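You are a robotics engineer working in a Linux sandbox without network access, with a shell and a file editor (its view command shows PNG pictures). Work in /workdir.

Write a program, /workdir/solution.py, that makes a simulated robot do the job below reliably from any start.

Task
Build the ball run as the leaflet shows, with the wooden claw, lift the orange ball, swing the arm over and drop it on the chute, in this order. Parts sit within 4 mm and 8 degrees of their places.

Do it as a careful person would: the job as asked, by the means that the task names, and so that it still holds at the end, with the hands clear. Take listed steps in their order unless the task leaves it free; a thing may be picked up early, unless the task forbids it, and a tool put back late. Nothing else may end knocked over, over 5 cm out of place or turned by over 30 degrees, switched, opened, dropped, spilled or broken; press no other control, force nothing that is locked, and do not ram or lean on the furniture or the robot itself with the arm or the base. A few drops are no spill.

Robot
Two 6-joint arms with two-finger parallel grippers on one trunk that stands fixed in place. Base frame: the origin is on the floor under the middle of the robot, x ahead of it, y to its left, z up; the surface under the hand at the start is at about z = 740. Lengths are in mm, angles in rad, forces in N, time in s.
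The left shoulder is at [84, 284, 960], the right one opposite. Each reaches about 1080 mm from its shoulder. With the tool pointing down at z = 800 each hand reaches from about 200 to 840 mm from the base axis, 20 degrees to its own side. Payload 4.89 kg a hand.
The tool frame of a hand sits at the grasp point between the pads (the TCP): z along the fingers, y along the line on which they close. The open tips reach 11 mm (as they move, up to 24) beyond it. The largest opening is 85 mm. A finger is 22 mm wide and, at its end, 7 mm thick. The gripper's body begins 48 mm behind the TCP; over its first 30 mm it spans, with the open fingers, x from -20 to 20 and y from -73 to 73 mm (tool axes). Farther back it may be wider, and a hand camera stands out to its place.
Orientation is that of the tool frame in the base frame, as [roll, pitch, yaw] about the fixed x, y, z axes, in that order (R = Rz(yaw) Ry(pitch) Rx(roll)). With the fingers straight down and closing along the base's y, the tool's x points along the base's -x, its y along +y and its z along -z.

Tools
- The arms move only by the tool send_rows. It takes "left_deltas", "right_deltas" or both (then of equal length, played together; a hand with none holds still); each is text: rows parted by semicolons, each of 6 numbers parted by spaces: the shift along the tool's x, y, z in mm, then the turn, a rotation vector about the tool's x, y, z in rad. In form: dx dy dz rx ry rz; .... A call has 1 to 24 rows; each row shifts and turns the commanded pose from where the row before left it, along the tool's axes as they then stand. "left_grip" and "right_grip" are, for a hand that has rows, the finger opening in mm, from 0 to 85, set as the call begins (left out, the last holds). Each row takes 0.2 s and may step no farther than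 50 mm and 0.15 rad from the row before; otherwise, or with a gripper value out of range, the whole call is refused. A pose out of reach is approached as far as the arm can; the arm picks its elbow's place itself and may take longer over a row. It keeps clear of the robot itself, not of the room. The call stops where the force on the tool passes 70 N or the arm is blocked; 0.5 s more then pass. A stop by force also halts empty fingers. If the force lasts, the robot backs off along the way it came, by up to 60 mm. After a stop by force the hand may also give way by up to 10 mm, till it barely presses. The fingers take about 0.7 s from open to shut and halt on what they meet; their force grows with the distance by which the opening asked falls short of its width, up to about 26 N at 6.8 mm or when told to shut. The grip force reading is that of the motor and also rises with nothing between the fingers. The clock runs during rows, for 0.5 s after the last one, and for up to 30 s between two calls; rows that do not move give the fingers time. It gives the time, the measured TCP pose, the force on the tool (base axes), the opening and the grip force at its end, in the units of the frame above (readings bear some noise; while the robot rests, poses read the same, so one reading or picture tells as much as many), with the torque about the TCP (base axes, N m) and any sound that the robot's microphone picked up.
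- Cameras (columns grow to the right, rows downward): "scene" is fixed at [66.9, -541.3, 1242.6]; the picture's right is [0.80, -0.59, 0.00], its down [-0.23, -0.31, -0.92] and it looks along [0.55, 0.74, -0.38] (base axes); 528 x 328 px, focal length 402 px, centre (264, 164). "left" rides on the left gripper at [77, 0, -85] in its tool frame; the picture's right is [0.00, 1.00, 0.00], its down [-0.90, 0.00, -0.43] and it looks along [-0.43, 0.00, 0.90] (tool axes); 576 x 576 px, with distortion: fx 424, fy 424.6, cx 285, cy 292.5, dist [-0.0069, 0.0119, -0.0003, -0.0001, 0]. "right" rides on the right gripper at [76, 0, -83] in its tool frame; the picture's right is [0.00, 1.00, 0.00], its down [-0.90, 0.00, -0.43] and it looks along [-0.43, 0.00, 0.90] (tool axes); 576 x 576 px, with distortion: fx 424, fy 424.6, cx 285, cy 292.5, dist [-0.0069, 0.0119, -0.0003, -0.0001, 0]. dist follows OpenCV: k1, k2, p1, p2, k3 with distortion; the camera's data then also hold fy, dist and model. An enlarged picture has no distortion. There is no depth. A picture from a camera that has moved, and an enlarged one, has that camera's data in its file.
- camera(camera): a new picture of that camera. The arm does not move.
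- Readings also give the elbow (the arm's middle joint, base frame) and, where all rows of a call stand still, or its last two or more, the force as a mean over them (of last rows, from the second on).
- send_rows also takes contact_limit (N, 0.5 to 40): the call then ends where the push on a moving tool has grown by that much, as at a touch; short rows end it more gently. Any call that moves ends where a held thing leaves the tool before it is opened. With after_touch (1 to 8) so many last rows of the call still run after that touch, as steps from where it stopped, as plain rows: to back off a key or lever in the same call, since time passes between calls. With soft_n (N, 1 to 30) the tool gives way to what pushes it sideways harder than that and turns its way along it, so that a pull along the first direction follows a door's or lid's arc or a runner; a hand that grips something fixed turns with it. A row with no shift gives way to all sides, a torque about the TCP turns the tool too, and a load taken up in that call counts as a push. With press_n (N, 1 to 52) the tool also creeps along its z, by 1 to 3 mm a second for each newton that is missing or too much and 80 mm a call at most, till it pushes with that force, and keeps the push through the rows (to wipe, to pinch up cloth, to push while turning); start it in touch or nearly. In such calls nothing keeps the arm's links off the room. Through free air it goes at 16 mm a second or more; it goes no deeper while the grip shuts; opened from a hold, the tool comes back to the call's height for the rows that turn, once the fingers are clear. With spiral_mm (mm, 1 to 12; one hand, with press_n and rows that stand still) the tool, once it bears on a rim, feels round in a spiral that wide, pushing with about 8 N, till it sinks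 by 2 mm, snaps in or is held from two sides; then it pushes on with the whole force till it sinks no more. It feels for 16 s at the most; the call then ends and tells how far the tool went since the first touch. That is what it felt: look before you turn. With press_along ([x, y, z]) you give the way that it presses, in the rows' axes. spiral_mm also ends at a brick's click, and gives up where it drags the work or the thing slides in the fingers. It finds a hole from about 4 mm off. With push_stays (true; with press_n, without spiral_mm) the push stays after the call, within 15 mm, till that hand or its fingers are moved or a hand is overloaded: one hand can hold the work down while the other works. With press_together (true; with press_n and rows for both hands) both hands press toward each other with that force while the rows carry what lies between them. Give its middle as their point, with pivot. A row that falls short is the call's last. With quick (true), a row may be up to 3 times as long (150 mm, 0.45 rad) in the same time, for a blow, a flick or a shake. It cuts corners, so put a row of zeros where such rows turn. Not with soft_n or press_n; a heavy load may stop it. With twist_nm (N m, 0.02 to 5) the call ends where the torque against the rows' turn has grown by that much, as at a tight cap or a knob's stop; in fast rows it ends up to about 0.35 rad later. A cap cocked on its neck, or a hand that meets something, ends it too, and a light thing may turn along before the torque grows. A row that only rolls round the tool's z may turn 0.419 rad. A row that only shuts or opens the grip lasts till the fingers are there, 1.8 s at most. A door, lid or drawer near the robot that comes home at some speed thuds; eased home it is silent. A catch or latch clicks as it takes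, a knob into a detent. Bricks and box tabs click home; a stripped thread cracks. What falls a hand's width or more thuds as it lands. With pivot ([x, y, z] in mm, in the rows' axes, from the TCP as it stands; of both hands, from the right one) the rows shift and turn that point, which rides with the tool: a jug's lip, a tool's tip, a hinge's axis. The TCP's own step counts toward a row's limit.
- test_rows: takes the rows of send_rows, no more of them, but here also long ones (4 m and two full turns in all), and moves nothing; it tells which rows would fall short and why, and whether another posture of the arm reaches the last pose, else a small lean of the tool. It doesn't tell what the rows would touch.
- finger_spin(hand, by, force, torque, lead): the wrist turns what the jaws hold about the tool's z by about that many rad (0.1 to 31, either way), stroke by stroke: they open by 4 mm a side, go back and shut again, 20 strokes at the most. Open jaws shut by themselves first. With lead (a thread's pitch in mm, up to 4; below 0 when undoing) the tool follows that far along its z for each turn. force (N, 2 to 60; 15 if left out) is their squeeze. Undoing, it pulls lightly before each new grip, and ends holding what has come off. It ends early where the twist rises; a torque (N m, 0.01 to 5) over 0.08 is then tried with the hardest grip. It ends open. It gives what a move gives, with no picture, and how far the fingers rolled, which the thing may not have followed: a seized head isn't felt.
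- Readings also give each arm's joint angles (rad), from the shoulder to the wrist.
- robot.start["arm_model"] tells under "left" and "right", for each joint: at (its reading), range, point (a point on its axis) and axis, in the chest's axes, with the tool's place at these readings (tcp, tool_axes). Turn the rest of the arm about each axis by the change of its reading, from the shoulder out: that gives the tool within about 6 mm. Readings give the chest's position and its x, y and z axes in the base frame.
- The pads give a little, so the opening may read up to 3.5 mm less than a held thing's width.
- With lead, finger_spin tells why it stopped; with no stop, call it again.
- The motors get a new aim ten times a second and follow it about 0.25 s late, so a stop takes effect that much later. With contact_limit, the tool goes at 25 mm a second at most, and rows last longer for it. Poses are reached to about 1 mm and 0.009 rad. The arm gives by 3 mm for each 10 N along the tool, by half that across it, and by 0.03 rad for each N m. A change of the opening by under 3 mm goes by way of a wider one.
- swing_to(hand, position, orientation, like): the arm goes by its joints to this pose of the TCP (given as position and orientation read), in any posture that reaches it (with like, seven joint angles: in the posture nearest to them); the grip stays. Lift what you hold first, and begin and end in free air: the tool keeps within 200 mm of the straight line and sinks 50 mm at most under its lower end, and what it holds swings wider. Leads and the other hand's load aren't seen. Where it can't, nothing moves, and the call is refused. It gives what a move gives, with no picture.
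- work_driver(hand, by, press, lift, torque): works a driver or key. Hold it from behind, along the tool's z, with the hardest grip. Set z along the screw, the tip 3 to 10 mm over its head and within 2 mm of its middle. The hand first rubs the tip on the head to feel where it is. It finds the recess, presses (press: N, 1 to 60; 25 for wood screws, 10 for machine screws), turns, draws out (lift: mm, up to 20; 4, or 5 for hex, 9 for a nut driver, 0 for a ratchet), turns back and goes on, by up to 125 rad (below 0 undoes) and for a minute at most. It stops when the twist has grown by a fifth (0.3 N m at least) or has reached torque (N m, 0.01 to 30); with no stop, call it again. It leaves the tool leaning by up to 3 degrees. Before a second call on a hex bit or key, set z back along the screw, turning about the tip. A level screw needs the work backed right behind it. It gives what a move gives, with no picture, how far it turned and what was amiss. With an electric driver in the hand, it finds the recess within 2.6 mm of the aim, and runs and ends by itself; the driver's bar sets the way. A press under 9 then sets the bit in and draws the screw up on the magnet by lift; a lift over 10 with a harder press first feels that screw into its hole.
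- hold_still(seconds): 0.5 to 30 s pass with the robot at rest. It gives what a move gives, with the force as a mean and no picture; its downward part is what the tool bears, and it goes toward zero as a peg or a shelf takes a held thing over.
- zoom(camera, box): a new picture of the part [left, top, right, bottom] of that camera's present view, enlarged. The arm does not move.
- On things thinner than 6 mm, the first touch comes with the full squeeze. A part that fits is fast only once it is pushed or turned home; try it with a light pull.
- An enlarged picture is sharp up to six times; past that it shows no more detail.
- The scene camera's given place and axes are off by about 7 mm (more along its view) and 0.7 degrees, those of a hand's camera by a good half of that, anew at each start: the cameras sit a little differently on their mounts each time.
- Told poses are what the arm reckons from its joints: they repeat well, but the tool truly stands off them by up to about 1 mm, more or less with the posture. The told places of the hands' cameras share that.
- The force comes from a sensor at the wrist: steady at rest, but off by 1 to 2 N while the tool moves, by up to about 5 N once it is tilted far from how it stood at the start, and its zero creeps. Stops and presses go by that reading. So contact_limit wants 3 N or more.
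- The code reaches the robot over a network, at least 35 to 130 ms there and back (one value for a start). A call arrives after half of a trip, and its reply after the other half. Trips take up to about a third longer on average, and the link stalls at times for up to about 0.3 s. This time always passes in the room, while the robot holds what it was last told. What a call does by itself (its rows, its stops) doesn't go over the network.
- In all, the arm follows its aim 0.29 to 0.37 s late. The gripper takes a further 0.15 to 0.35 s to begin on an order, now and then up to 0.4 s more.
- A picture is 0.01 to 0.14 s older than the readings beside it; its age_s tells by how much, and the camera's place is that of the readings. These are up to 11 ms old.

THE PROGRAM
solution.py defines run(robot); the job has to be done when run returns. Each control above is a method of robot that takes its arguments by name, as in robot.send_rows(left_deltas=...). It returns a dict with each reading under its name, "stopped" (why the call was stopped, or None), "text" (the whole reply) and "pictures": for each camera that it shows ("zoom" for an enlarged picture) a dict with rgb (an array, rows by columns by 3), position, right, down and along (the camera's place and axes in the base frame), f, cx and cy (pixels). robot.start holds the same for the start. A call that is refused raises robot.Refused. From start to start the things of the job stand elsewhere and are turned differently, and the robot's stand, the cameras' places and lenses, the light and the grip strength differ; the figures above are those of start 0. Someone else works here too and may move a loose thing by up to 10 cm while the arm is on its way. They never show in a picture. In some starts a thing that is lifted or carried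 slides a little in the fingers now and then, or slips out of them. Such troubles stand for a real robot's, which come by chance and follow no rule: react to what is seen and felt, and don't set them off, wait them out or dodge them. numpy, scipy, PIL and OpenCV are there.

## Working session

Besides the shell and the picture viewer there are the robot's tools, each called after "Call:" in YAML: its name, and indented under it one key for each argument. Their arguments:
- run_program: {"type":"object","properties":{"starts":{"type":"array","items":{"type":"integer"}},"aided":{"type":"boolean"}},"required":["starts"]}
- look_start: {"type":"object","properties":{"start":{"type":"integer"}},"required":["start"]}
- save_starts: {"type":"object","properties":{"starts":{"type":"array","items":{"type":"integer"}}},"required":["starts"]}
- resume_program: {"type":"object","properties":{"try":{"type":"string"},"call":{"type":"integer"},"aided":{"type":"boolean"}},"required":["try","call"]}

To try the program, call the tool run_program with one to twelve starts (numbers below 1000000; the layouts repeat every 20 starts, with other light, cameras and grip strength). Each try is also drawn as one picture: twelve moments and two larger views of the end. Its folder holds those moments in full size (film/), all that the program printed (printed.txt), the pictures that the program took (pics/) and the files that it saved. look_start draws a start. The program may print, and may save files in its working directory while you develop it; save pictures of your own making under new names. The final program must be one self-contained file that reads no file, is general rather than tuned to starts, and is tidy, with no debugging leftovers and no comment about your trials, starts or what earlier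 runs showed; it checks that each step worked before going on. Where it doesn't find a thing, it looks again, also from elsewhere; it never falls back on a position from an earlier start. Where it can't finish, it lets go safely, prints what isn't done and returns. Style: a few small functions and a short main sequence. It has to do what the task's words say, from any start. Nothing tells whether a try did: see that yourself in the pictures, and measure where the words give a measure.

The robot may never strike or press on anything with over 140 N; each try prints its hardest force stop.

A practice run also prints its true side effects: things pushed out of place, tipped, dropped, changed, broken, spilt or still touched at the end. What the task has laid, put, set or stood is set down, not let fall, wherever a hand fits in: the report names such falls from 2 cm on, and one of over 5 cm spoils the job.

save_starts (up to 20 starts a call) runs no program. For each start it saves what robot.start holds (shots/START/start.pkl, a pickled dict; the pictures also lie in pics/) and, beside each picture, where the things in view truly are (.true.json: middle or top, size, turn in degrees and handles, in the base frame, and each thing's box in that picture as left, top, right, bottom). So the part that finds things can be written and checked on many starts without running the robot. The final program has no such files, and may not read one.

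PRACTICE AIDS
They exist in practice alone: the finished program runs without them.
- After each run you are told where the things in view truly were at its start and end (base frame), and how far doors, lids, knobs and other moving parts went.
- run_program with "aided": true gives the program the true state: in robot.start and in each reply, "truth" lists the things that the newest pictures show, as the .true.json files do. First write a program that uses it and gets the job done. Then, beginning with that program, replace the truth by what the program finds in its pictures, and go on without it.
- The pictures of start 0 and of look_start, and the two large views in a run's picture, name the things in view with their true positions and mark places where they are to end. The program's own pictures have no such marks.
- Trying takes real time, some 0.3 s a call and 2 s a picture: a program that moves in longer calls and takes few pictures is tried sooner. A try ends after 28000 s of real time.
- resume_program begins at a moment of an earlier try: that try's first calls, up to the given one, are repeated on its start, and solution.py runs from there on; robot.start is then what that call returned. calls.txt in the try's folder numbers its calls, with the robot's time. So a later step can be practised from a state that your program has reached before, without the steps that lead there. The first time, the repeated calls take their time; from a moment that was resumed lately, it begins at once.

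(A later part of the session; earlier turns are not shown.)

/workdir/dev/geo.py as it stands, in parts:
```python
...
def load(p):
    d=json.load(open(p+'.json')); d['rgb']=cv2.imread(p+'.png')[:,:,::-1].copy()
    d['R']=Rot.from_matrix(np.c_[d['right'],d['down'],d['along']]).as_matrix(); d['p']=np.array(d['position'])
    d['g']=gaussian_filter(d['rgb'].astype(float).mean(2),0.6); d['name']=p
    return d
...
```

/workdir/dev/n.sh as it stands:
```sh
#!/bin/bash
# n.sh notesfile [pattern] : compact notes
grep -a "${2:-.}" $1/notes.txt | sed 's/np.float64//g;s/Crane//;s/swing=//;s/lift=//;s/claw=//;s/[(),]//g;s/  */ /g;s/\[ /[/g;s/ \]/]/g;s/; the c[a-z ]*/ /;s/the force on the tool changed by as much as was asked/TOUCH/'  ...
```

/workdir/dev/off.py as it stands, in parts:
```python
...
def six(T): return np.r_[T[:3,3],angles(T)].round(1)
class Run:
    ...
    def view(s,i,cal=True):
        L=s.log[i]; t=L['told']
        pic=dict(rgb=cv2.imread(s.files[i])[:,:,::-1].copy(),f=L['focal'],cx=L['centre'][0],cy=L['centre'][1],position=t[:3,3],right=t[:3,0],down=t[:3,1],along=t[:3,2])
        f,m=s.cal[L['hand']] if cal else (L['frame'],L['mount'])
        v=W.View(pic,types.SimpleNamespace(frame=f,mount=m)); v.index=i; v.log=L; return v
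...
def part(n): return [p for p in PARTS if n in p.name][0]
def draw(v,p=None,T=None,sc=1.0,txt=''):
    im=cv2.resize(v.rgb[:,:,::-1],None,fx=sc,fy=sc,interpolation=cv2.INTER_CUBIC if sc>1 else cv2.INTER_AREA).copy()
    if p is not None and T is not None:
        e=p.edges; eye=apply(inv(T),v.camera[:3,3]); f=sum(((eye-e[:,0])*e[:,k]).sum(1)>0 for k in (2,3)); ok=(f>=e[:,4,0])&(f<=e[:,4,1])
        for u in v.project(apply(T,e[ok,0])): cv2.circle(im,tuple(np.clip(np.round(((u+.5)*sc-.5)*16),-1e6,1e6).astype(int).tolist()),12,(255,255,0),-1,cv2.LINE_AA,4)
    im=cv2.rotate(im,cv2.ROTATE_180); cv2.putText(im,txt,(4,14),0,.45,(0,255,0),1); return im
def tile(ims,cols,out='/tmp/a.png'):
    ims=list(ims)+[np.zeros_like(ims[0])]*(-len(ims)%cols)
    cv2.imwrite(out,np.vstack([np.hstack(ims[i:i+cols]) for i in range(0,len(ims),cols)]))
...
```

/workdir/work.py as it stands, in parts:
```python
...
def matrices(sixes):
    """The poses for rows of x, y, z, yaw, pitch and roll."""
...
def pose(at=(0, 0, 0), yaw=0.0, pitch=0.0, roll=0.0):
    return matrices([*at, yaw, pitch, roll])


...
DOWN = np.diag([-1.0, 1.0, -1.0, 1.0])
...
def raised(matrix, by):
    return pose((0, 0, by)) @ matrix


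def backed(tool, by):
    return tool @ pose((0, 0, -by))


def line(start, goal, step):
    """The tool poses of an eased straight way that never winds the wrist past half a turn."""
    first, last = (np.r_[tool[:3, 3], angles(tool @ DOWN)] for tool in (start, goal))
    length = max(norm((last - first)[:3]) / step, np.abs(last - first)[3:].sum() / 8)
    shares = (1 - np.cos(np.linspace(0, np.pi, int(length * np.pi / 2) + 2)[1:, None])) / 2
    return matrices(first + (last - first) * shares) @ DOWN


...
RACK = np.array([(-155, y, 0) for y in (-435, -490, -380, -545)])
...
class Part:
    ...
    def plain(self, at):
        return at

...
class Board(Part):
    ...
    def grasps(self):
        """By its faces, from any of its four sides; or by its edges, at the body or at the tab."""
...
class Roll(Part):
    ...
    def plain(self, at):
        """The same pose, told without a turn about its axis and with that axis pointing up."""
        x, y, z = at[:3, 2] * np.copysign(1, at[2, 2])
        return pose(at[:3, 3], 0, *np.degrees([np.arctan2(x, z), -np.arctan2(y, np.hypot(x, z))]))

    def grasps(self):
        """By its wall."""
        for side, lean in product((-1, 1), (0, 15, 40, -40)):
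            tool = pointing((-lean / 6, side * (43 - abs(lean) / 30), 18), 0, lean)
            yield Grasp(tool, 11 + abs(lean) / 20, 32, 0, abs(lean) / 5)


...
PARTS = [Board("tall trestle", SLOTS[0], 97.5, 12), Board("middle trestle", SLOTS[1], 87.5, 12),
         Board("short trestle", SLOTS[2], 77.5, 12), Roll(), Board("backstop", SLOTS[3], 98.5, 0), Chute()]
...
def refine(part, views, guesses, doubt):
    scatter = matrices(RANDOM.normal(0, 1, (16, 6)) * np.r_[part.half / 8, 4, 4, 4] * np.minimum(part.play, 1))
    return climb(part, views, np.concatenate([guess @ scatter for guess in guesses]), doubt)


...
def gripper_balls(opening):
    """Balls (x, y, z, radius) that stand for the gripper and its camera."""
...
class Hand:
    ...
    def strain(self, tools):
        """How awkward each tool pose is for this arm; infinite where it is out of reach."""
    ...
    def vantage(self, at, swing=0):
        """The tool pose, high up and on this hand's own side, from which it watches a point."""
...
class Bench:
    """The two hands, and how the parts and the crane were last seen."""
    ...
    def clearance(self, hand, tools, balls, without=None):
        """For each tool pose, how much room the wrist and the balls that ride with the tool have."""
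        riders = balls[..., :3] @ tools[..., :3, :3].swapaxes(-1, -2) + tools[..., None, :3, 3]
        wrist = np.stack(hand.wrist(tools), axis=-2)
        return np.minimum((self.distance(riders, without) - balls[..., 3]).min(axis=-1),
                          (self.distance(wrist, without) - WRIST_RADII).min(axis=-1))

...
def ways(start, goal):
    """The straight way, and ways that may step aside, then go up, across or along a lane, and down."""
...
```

```bash
cd /workdir && for s in 44 52; do echo == $s; dev/n.sh runs/015_start$s "crane\|handle\|before\|shut\|after \[" 120 | sed 's/ \[-*[0-9]* -*[0-9]* -*[0-9]*\] y.*//' | head -26; done;  dev/n.sh runs/015_start49 "crane" 80; dev/n.sh runs/015_start45 . 140 | awk '$1>=1310 && $1<=1460' | grep -v "^[0-9]* \. "
```

```text
== 44
1979 crane 259 0.0 33.75 1.0 0.32 0.17 TRUE 0.0 33.6 0.7
1987 before [0.4 -0.3 0.1 0.1 0.2 0.2] [1.4 1.5 2.8] [0.07 0.17 -0.04]
1991 shut [-1.3 0. -2.4 -0.3 0.6 0.5] [0.3 -0.5 2.4] [-0.06 0.07 0.02] TRUE -0.0 34.4 0.9
1994 after [-0.7 -0.3 -2.4 -0.2 -0.1 0.1]
1994 handle 13.0 [-0.3 -2.1 1.9] [-0.07 0.13 0.06] TRUE -0.0 34.5 21.3
2003 crane 261 -0.25 34.5 23.0 0.34 0.23 TRUE -0.0 34.5 21.6
2011 before [0.3 0.1 -0.4 -0.2 0.1 -0.1] [1.4 0.6 1.4] [-0.04 0.26 -0.04]
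2015 shut [-0.8 -0.1 -0.5 -0.2 1.8 1.1] [0.6 1.3 -0.6] [0.06 0.0 -0.05] TRUE 0.0 34.8 21.6
2019 after [-2.4 0.1 -0.3 -0.4 0.1 -0.1]
2019 handle 15.8 [6.6 -0.1 1.8] [-0.19 0.6 -0.24] TRUE -0.0 2.0 21.7
2028 crane 263 0.25 1.75 21.5 0.29 0.18 TRUE -0.0 1.9 21.7
2035 before [-0.2 0.3 0. 0.1 -0.2 0.2] [3.0 1.2 1.6] [-0.07 0.5 -0.19]
2039 shut [-4.4 1.1 0.8 1. 5.9 3.1] [2.3 -1.5 -1.0] [-0.01 0.39 -0.2] TRUE -0.0 3.4 21.7
2040 after [-5.3 1.3 1. -0.3 0.3 0.7]
2040 handle 15.8 [4.6 -0.3 0.9] [-0.24 0.61 -0.33] TRUE -0.0 3.5 21.7
2049 crane 265 0.0 3.25 22.5 0.31 0.18 TRUE -0.0 3.3 21.7
2056 before [0.2 0. 0.2 -0.3 0.3 -0.2] [2.7 1.5 1.4] [-0.11 0.43 -0.22]
2060 shut [-4.5 1. 0.7 0.7 6. 2.5] [4.1 -2.2 0.3] [-0.08 0.39 -0.12] TRUE -0.0 5.2 21.7
2062 after [-5.1 1. 1.1 -0.5 0.2 0.4]
2062 handle 15.8 [3.8 -1.6 1.2] [-0.2 0.72 -0.2] TRUE -0.0 3.5 21.7
2070 crane 267 0.0 3.25 22.5 0.31 0.18 TRUE -0.0 3.5 21.7
2078 before [0.3 0. 0.2 0.1 0.1 -0.2] [2.8 1.5 1.9] [-0.09 0.5 -0.22]
2081 shut [-3.2 0.7 0.4 1.1 5.6 3.1] [2.8 -1.3 1.9] [0.05 0.35 -0.25] TRUE -0.0 4.4 21.7
2083 after [-3.8 0.6 0.6 -0.7 0.1 0.5]
2083 handle 15.8 [4.0 -1.6 1.6] [-0.31 0.54 -0.26] TRUE -0.0 2.9 21.7
2092 crane 269 0.0 2.75 22.0 0.28 0.17 TRUE -0.0 2.8 21.7
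== 52
1612 crane 283 -0.25 31.5 3.0 0.33 0.2 TRUE 0.0 31.8 1.6
1620 before [-0.1 -0.7 -0.7 0.1 0.1 0.3] [-0.6 0.2 1.9] [0.13 -0.08 0.09]
1624 shut [-0.3 -0.4 -1.7 -0.7 0.4 -0.6] [-0.6 -0.1 1.4] [0.1 -0.03 0.04] TRUE 0.0 32.2 0.0
1626 after [-0.4 -1.1 -2.7 -0.2 -0.2 -0.2]
1626 handle 12.8 [-1.3 -3.2 1.6] [-0.09 0.08 0.14] TRUE -0.0 32.7 16.3
1636 crane 285 -0.25 32.5 17.5 0.34 0.19 TRUE -0.0 32.7 16.5
1644 before [-0. 0.5 -0.1 -0.4 0.1 -0.] [-0.7 -0.3 2.4] [0.18 -0.05 0.07]
1648 shut [-0.5 -0.3 -1.7 -0.7 0.2 -0.5] [0.2 0.3 0.4] [0.0 -0.03 -0.03] TRUE 0.3 32.9 14.9
1649 after [-0.3 -0.2 -2.6 -0.2 0.3 0.1]
1649 handle 12.8 [-1.7 -2.0 1.2] [0.04 0.07 0.08] TRUE -0.0 33.2 17.9
1659 crane 287 -0.25 33.0 19.0 0.33 0.19 TRUE -0.0 33.2 18.0
1667 before [-0.1 0.4 0.3 0. -0. -0.] [-0.4 0.4 0.9] [-0.01 -0.01 0.01]
1671 shut [0. 1.8 0.4 -0.1 0.2 -0.4] [-0.7 1.0 0.6] [-0.02 0.0 0.0] TRUE 0.0 33.1 18.1
1674 after [-0. 1.8 -0.1 -0.1 -0.3 -0.1]
1674 handle 16.0 [3.0 -1.4 1.4] [0.01 0.06 0.0] TRUE -0.0 0.6 18.1
1684 crane 289 0.0 0.25 17.5 0.3 0.18 TRUE 0.0 0.6 18.1
1691 before [-0.2 -0.3 -0.8 0. 0.1 0.1] [-0.3 -0.7 2.6] [0.22 0.2 0.05]
1694 shut [-1.5 -0.4 -1.6 -0.5 1. 0.1] [-1.2 -0.3 1.2] [0.12 0.1 0.07] TRUE 0.5 1.3 15.8
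1696 after [-2. 0.9 -2. -0.7 0. -0.2]
1696 handle 12.8 [1.3 1.0 -0.4] [0.17 0.14 0.21] TRUE 0.4 1.4 -0.0
1705 crane 291 0.5 1.25 -1.0 0.32 0.18 TRUE 0.4 1.5 0.0
1713 before [0.2 0.5 -0.5 -0.1 -0.1 0.1] [-0.5 -0.8 1.4] [0.1 0.13 0.06]
1717 shut [-0.2 0.3 -0.3 -0.3 1. -0.6] [1.5 0.8 0.7] [0.11 0.02 0.08] TRUE 1.9 1.3 0.1
1720 after [1.6 0.9 -0.9 -0.1 0.5 0.]
1720 handle 16.0 [-4.0 6.5 -3.6] [-0.02 0.16 0.02] TRUE 3.1 29.8 0.2
1730 crane 293 2.75 29.5 0.5 0.33 0.16 TRUE 3.1 29.9 0.2
1134 crane 157 -0.75 34.25 5.0 0.17 0.12 TRUE 0.0 33.5 0.7 [-168 0 50] y90 t1
1158 crane 159 -0.5 35.25 21.0 0.18 0.13 TRUE -0.0 34.4 17.6 [-168 0 50] y90 t1
1183 crane 161 -0.25 0.75 20.0 0.16 0.16 TRUE 0.0 0.5 17.7 [-169 0 50] y90 t1
1205 crane 163 -0.25 1.75 2.0 0.14 0.16 TRUE 0.0 1.3 0.0 [-170 0 53] y91 t14
1205 GAVE UP the crane is not to be made out
1314 inspect chute 197 0.39 [-185.5 -329.9 8.9 -171.8 0.2 0.3] TRUE [-186 -330 8] y8 t0
1314 plan 6.96 right 20 [-211. -310. 31. 8. -0. -0.] -> [-24. -268. 103. 90. -8. 0.]
1328 grip 2.9 TRUE [-186 -329 9] y8 t0
1341 glance 201 0.24 [0. -243.5 113.3 -90.4 8.1 0.6] was [0.3 -242.9 114. -90.2 8.2 0.3] TRUE [0 -242 114] y90 t8
1348 touch [0.37 -0.26 7.87] TRUE [0 -242 92] y90 t8
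1365 spiral [2.77 -7.56 5.77] TRUE [4 -250 89] y89 t6
1369 glance 203 0.26 [3.8 -251.1 102.8 -91.7 6.8 0.2] was [3.4 -251.2 103.3 -91.9 7.2 -0.1] TRUE [3 -250 104] y89 t7
1375 touch [0.33 -0.84 7.08] TRUE [0 -242 91] y90 t8
1392 spiral [-0.27 -0.44 5.38] TRUE [0 -243 89] y89 t6
1396 glance 205 0.26 [-0.7 -244.3 103. -91.6 6.6 -0.5] was [-0.4 -244.9 102.6 -91.7 7. -0.] TRUE [-1 -244 103] y89 t6
1402 touch [0.39 -0.05 8.01] TRUE [0 -242 92] y90 t8
1419 spiral [2.79 -4.25 5.41] TRUE [3 -247 88] y90 t5
1429 inspect chute 207 0.43 [1.8 -246.6 88.2 90.3 -4.8 -0.4] TRUE [2 -247 88] y90 t5
1429 plan 7.3 right 20 [-22. -227. 112. 90. -5. -0.] -> [24. -268. 103. -90. 8. 0.]
1444 grip 2.9 TRUE [2 -247 88] y90 t5
1452 TROUBLE the right hand stopped in row 3 right hand: the held thing left the tool TRUE [0 -246 89] y89 t16
1459 inspect chute 211 0.1 [-14.5 -224.1 119.7 -94.7 2.9 29.7] TRUE [0 -246 89] y89 t16
```

```bash
cd /workdir && cat > /tmp/q6.py <<'E'
import sys,re; sys.path.insert(0,'/workdir/dev')
from off import *
for s in (49,43,52,45,44,53):
    R=Run('runs/015_start%d'%s); last={}
    for i,L in enumerate(R.log):
        for k in ('arm deck','ball run leaflet','arm boom'):
            if k in L['truth']:
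                c=np.array(L['truth'][k]['centre'])
                if k in last and norm(c-last[k])>(1.1 if k!='arm boom' else 2) and 'crane' not in L['tag']: print(s,round(L['time']),k,c-last[k],L['tag'])
                last[k]=c
R=Run('runs/015_start45'); p=part('chute'); V=[R.view(197),R.view(198)]
A=pose((-185.5,-329.9,8.9),-171.8); ims=[]
for T in (A,A@pose(yaw=180)):
    m=refine(p,V,[T],lambda s:0); print(m.support,six(m.pose)); ims+=[draw(v,p,m.pose,.9) for v in V]
tile(ims[:2]+[draw(V[0],sc=.9)]+ims[2:]+[draw(V[1],sc=.9)],3)
E
python3 /tmp/q6.py
```

```text
49 659 arm deck [2. 0. 0.] fit/locate/inspect/watch
43 517 arm deck [1. 1. 0.] fit/locate/inspect/watch
0.3997416607261988 [-185.4 -329.9    9.  -171.8    0.1    0.2]
0.4577699463321337 [-185.3 -329.9    8.9    8.3   -0.2   -0.3]
```

View /tmp/a.png

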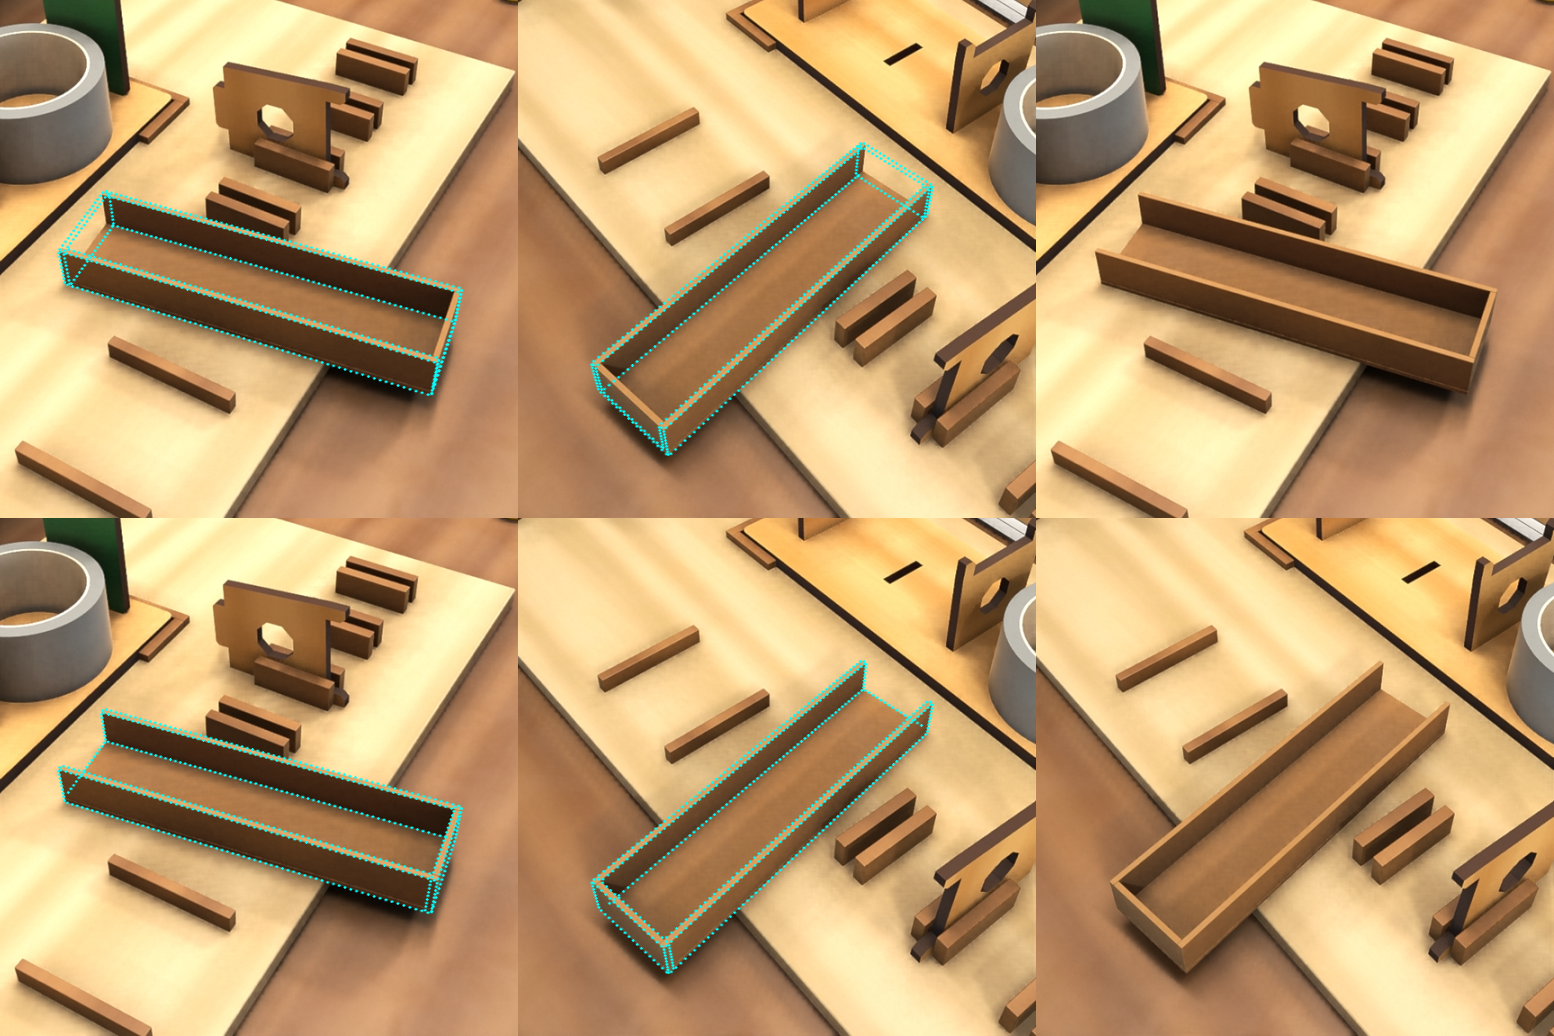

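```bash
cd /workdir && cat >> dev/off.py <<'E'
import re
W.note=lambda *a: print('   ',*[round(float(x),2) if isinstance(x,(float,np.floating)) else x for x in a]); W.six=six; W.true=lambda *a:''
def bench_at(R,t):
    """the bench as the notes have it at time t"""
    s=int(R.dir.split('start')[1]); b=Bench(types.SimpleNamespace(start=pickle.load(open('/workdir/shots/%d/start.pkl'%(s%20),'rb'))))
    for h in b.hands: h.frame,h.mount=R.cal[h.name]
    b.seen={p:raised(pose(q),p.half[2]) for p,q in zip([p for p in PARTS if isinstance(p,Board)],RACK)}
    for l in open(R.dir+'/notes.txt'):
        m=re.match(r'(\d+) inspect (\D+) (\d+) (\S+) \[(.*?)\]',l)
        if m and int(m[1])<=t and float(m[4])>=.26: b.part=part(m[2]); b.i=int(m[3]); b.seen[b.part]=b.part.plain(matrices(np.array(m[5].split(),float)))
    return b
E
cat > /tmp/q7.py <<'E'
import sys; sys.path.insert(0,'/workdir/dev')
from off import *
ims=[]
for s,t in ((52,176),(52,427),(52,835),(44,1018),(45,557),(49,929)):
    R=Run('runs/015_start%d'%s); b=bench_at(R,t); p=b.part; at=b.seen[p]
    G=[g._replace(tool=u@g.tool) for u,g in product(p.symmetries,p.grasps())]
    tools=at@np.array([g.tool for g in G]); around=np.array([tools,raised(tools,25),*(backed(tools,k) for k in (20,45,70,130))])
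    st=b.right.strain(around).max(0); ok=np.isfinite(st)
    room=b.clearance(b.right,around[:,ok],np.array([gripper_balls(g.opening) for g in G])[ok],p).min(0)
    print(s,p.name,six(at),'down',(tools[:,2,2]<-.25).sum(),'reach',ok.sum(),np.sort(room)[-4:].round(1))
    ims.append([draw(R.view(b.i+k),p,at,.45,str(s)) for k in (0,1)])
tile([i[0] for i in ims]+[i[1] for i in ims],6)
E
python3 /tmp/q7.py
```

```text
52 tall trestle [ -87.5 -433.5   37.8    0.4   79.5   -1. ] down 25 reach 8 [ 0.7  7.2 13.7 21.5]
52 short trestle [ -69.6 -269.7   23.7   -3.1   53.    87.3] down 148 reach 72 [-0.3 -0.1 -0.   0.2]
52 backstop [ -87.9 -544.7   28.5  131.8  -89.8   48.4] down 24 reach 7 [27.7 27.8 28.3 28.6]
44 short trestle [ -63.9 -255.1   16.1   -1.7   52.3  -91.3] down 148 reach 39 [ 7.9  9.7  9.9 10.1]
45 middle trestle [ -61.4 -209.4   12.    12.4   50.1   99.2] down 147 reach 31 [1.3 4.  5.3 5.6]
49 backstop [-106.5 -484.2   13.  -179.4  -21.8   90. ] down 138 reach 129 [0.3 0.3 0.3 0.3]
```

View /tmp/a.png

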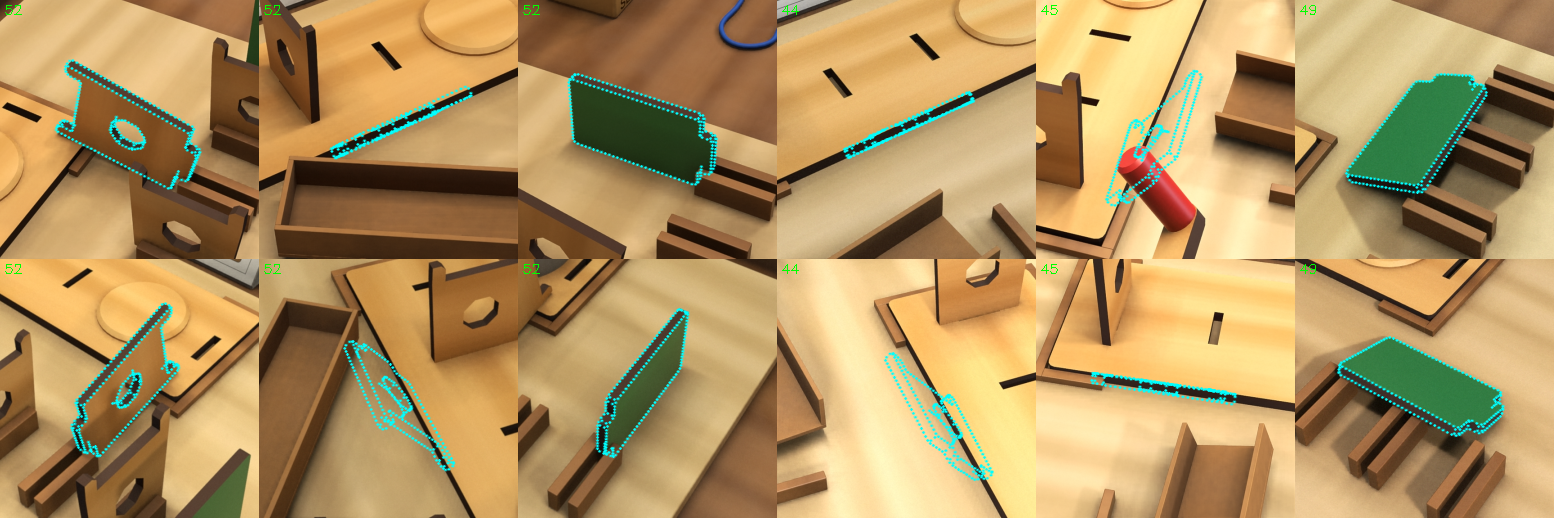

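```bash
cd /workdir && t(){ dev/n.sh runs/015_start$1 "$4" 130 | awk -v a=$2 -v b=$3 '$1>=a && $1<=b' | sed 's/ trestle//'; echo; }; t 44 440 660 "plan\|grip\|TROUB"; t 52 780 815 "plan\|DROP"; t 49 400 445 "plan\|grip";  t 49 615 745 "plan\|grip\|TOUCH\|inspect"; t 53 880 910 .; cat > /tmp/q8.py <<'E'
import sys; sys.path.insert(0,'/workdir/dev')
from off import *
R=Run('runs/015_start21'); b=bench_at(R,590); p=b.part; b.seen[p]=p.place; h=b.right
start=backed(matrices([-.9,-320.8,50.8,-90,70,0])@DOWN,80); goal=h.vantage(p.place[:3,3])
for way in list(ways(start,goal))[:5]:
    poses=np.concatenate([line(*leg,15) for leg in zip(way,way[1:])])
    print(b.clearance(h,poses,gripper_balls(85))[::4].round(),h.strain(poses)[::4].round())
E
python3 /tmp/q8.py | head -6
```

```text
450 plan 17.16 right 78 [-87. -414. 35. -64. -24. 1.] -> [-0. -254. 44. -90. 58. 0.]
467 grip 64.4 TRUE [-86 -411 16] y25 t82
484 TROUBLE the right hand has no clear way TRUE [-89 -410 16] y25 t83
494 plan 20.38 right 78 [-88. -412. 35. -65. -24. 1.] -> [-0. -254. 44. -90. 58. 0.]
515 TROUBLE the right hand stopped in row 3 right hand: the held thing left the tool TRUE [-74 -404 10] y32 t94
522 plan 28.74 right 78 [-65. -422. 30. -63. -35. 9.] -> [-310. -259. 8. -90. 58. 0.]
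532 TROUBLE the right hand fell short TRUE [-74 -404 10] y32 t94
540 plan 27.57 right 78 [-65. -423. 30. -63. -35. 9.] -> [-310. -259. 8. -90. 58. 0.]
550 TROUBLE the right hand fell short TRUE [-74 -404 10] y32 t94
558 plan 32.08 right 78 [-70. -414. 26. 122. 3. -7.] -> [-316. -230. 5. -60. 0. -0.]
580 grip 64.1 TRUE [-74 -404 10] y32 t94
622 plan 16.94 right 78 [-310. -242. 9. 120. -32. -0.] -> [-0. -254. 44. -90. 58. 0.]
639 grip 64.4 TRUE [-312 -243 -11] y-151 t90
656 TROUBLE the right hand has no clear way TRUE [-311 -243 -11] y-150 t90

785 plan 6.44 right 20 [-157. -545. 96. 0. -22. -0.] -> [-3. -436. 96. 0. -22. 0.]

410 plan 16.45 right 20 [-135. -233. 62. -1. -32. 0.] -> [-295. -54. 33. -30. 54. 0.]
427 grip 6.1 TRUE [-134 -234 32] y-1 t87

623 inspect short 83 0.45 [-98.4 -306.3 7.2 164.2 3.2 84.7] TRUE [-98 -307 7] y-16 t85
623 plan 18.37 right 78 [-100. -308. 26. -107. -27. 4.] -> [-0. -324. 39. -90. 58. 0.]
644 grip 24.9 TRUE [-84 -317 3] y2 t90
660 inspect short 87 0.49 [-86.1 -314.4 3.1 179.6 1.1 89.9] TRUE [-86 -315 3] y-1 t90
660 plan 33.05 right 44 [-87. -358. 24. -90. 0. 1.] -> [-282. -18. 10. 30. 0. -0.]
682 grip 29.9 TRUE [-86 -314 3] y-1 t90
712 inspect short 93 0.47 [-319.9 -39.9 -10.3 -60.1 -0.2 90.] TRUE [-320 -40 -11] y120 t90
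712 plan 15.07 right 78 [-320. -40. 8. 30. -32. -0.] -> [-0. -324. 39. -90. 58. 0.]
729 grip 64.4 TRUE [-320 -38 -11] y120 t90

887 inspect chute 131 0.4 [-314.2 18.5 -0.6 -84.5 2.7 -0.2] TRUE [-314 18 -1] y-84 t3
887 plan 7.13 right 20 [-335. -7. 21. 96. -3. 0.] -> [-24. -268. 103. 90. -8. 0.]
900 grip 2.7 TRUE [-314 18 -1] y-84 t3
903 . right [-334.8 -6.1 46.] 0.0 the held thing left the tool 
907 TROUBLE the right hand stopped in row 2 right hand: the held thing left the tool TRUE [-319 15 -1] y-84 t3

[ 37.  44.  -3. -53. -22.  12.  73. 138. 181. 190. 197.] [2. 2. 2. 1. 1. 0. 0. 0. 0. 0. 0.]
[ 37.  45.  24.  -5. -10.  -5.  10.  10.  12.   9.  16.  35.  53.  85. 132. 178. 191. 197. 199.] [ 2.  2.  2.  2.  2.  2.  2.  2.  2.  2. inf inf  0.  0.  0.  0.  0.  0.  0.]
[ 37.  45.  24.  -5. -10.  -5.  10.  10.  47.  77.  77.  64.  45.  53.  50.  57.  80. 106. 104. 100.  99. 123. 174. 199.] [2. 2. 2. 2. 2. 2. 2. 2. 2. 2. 2. 2. 2. 1. 0. 0. 0. 0. 0. 0. 0. 0. 0. 0.]
[ 37.  45.  24.  -5. -10.  -5.  10.  10.  21.  51.  87. 136. 191. 222. 237. 249. 252. 253. 257. 267. 267. 287. 283. 275. 270. 268. 265. 264. 251. 238. 212. 199.] [2. 2. 2. 2. 2. 2. 2. 2. 2. 2. 2. 2. 2. 2. 2. 2. 2. 2. 2. 1. 1. 0. 0. 0. 0. 0. 0. 0. 0. 0. 0. 0.]
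[ 37.  44.  26.  -4.  -6.  -6.  10.  10.  11.  15.  20.  33.  45.  70. 113. 161. 193. 200. 204. 200.] [ 2.  2.  2.  2.  2.  2.  2.  2.  2.  2. inf inf inf  0.  0.  0.  0.  0.  0.  0.]
```

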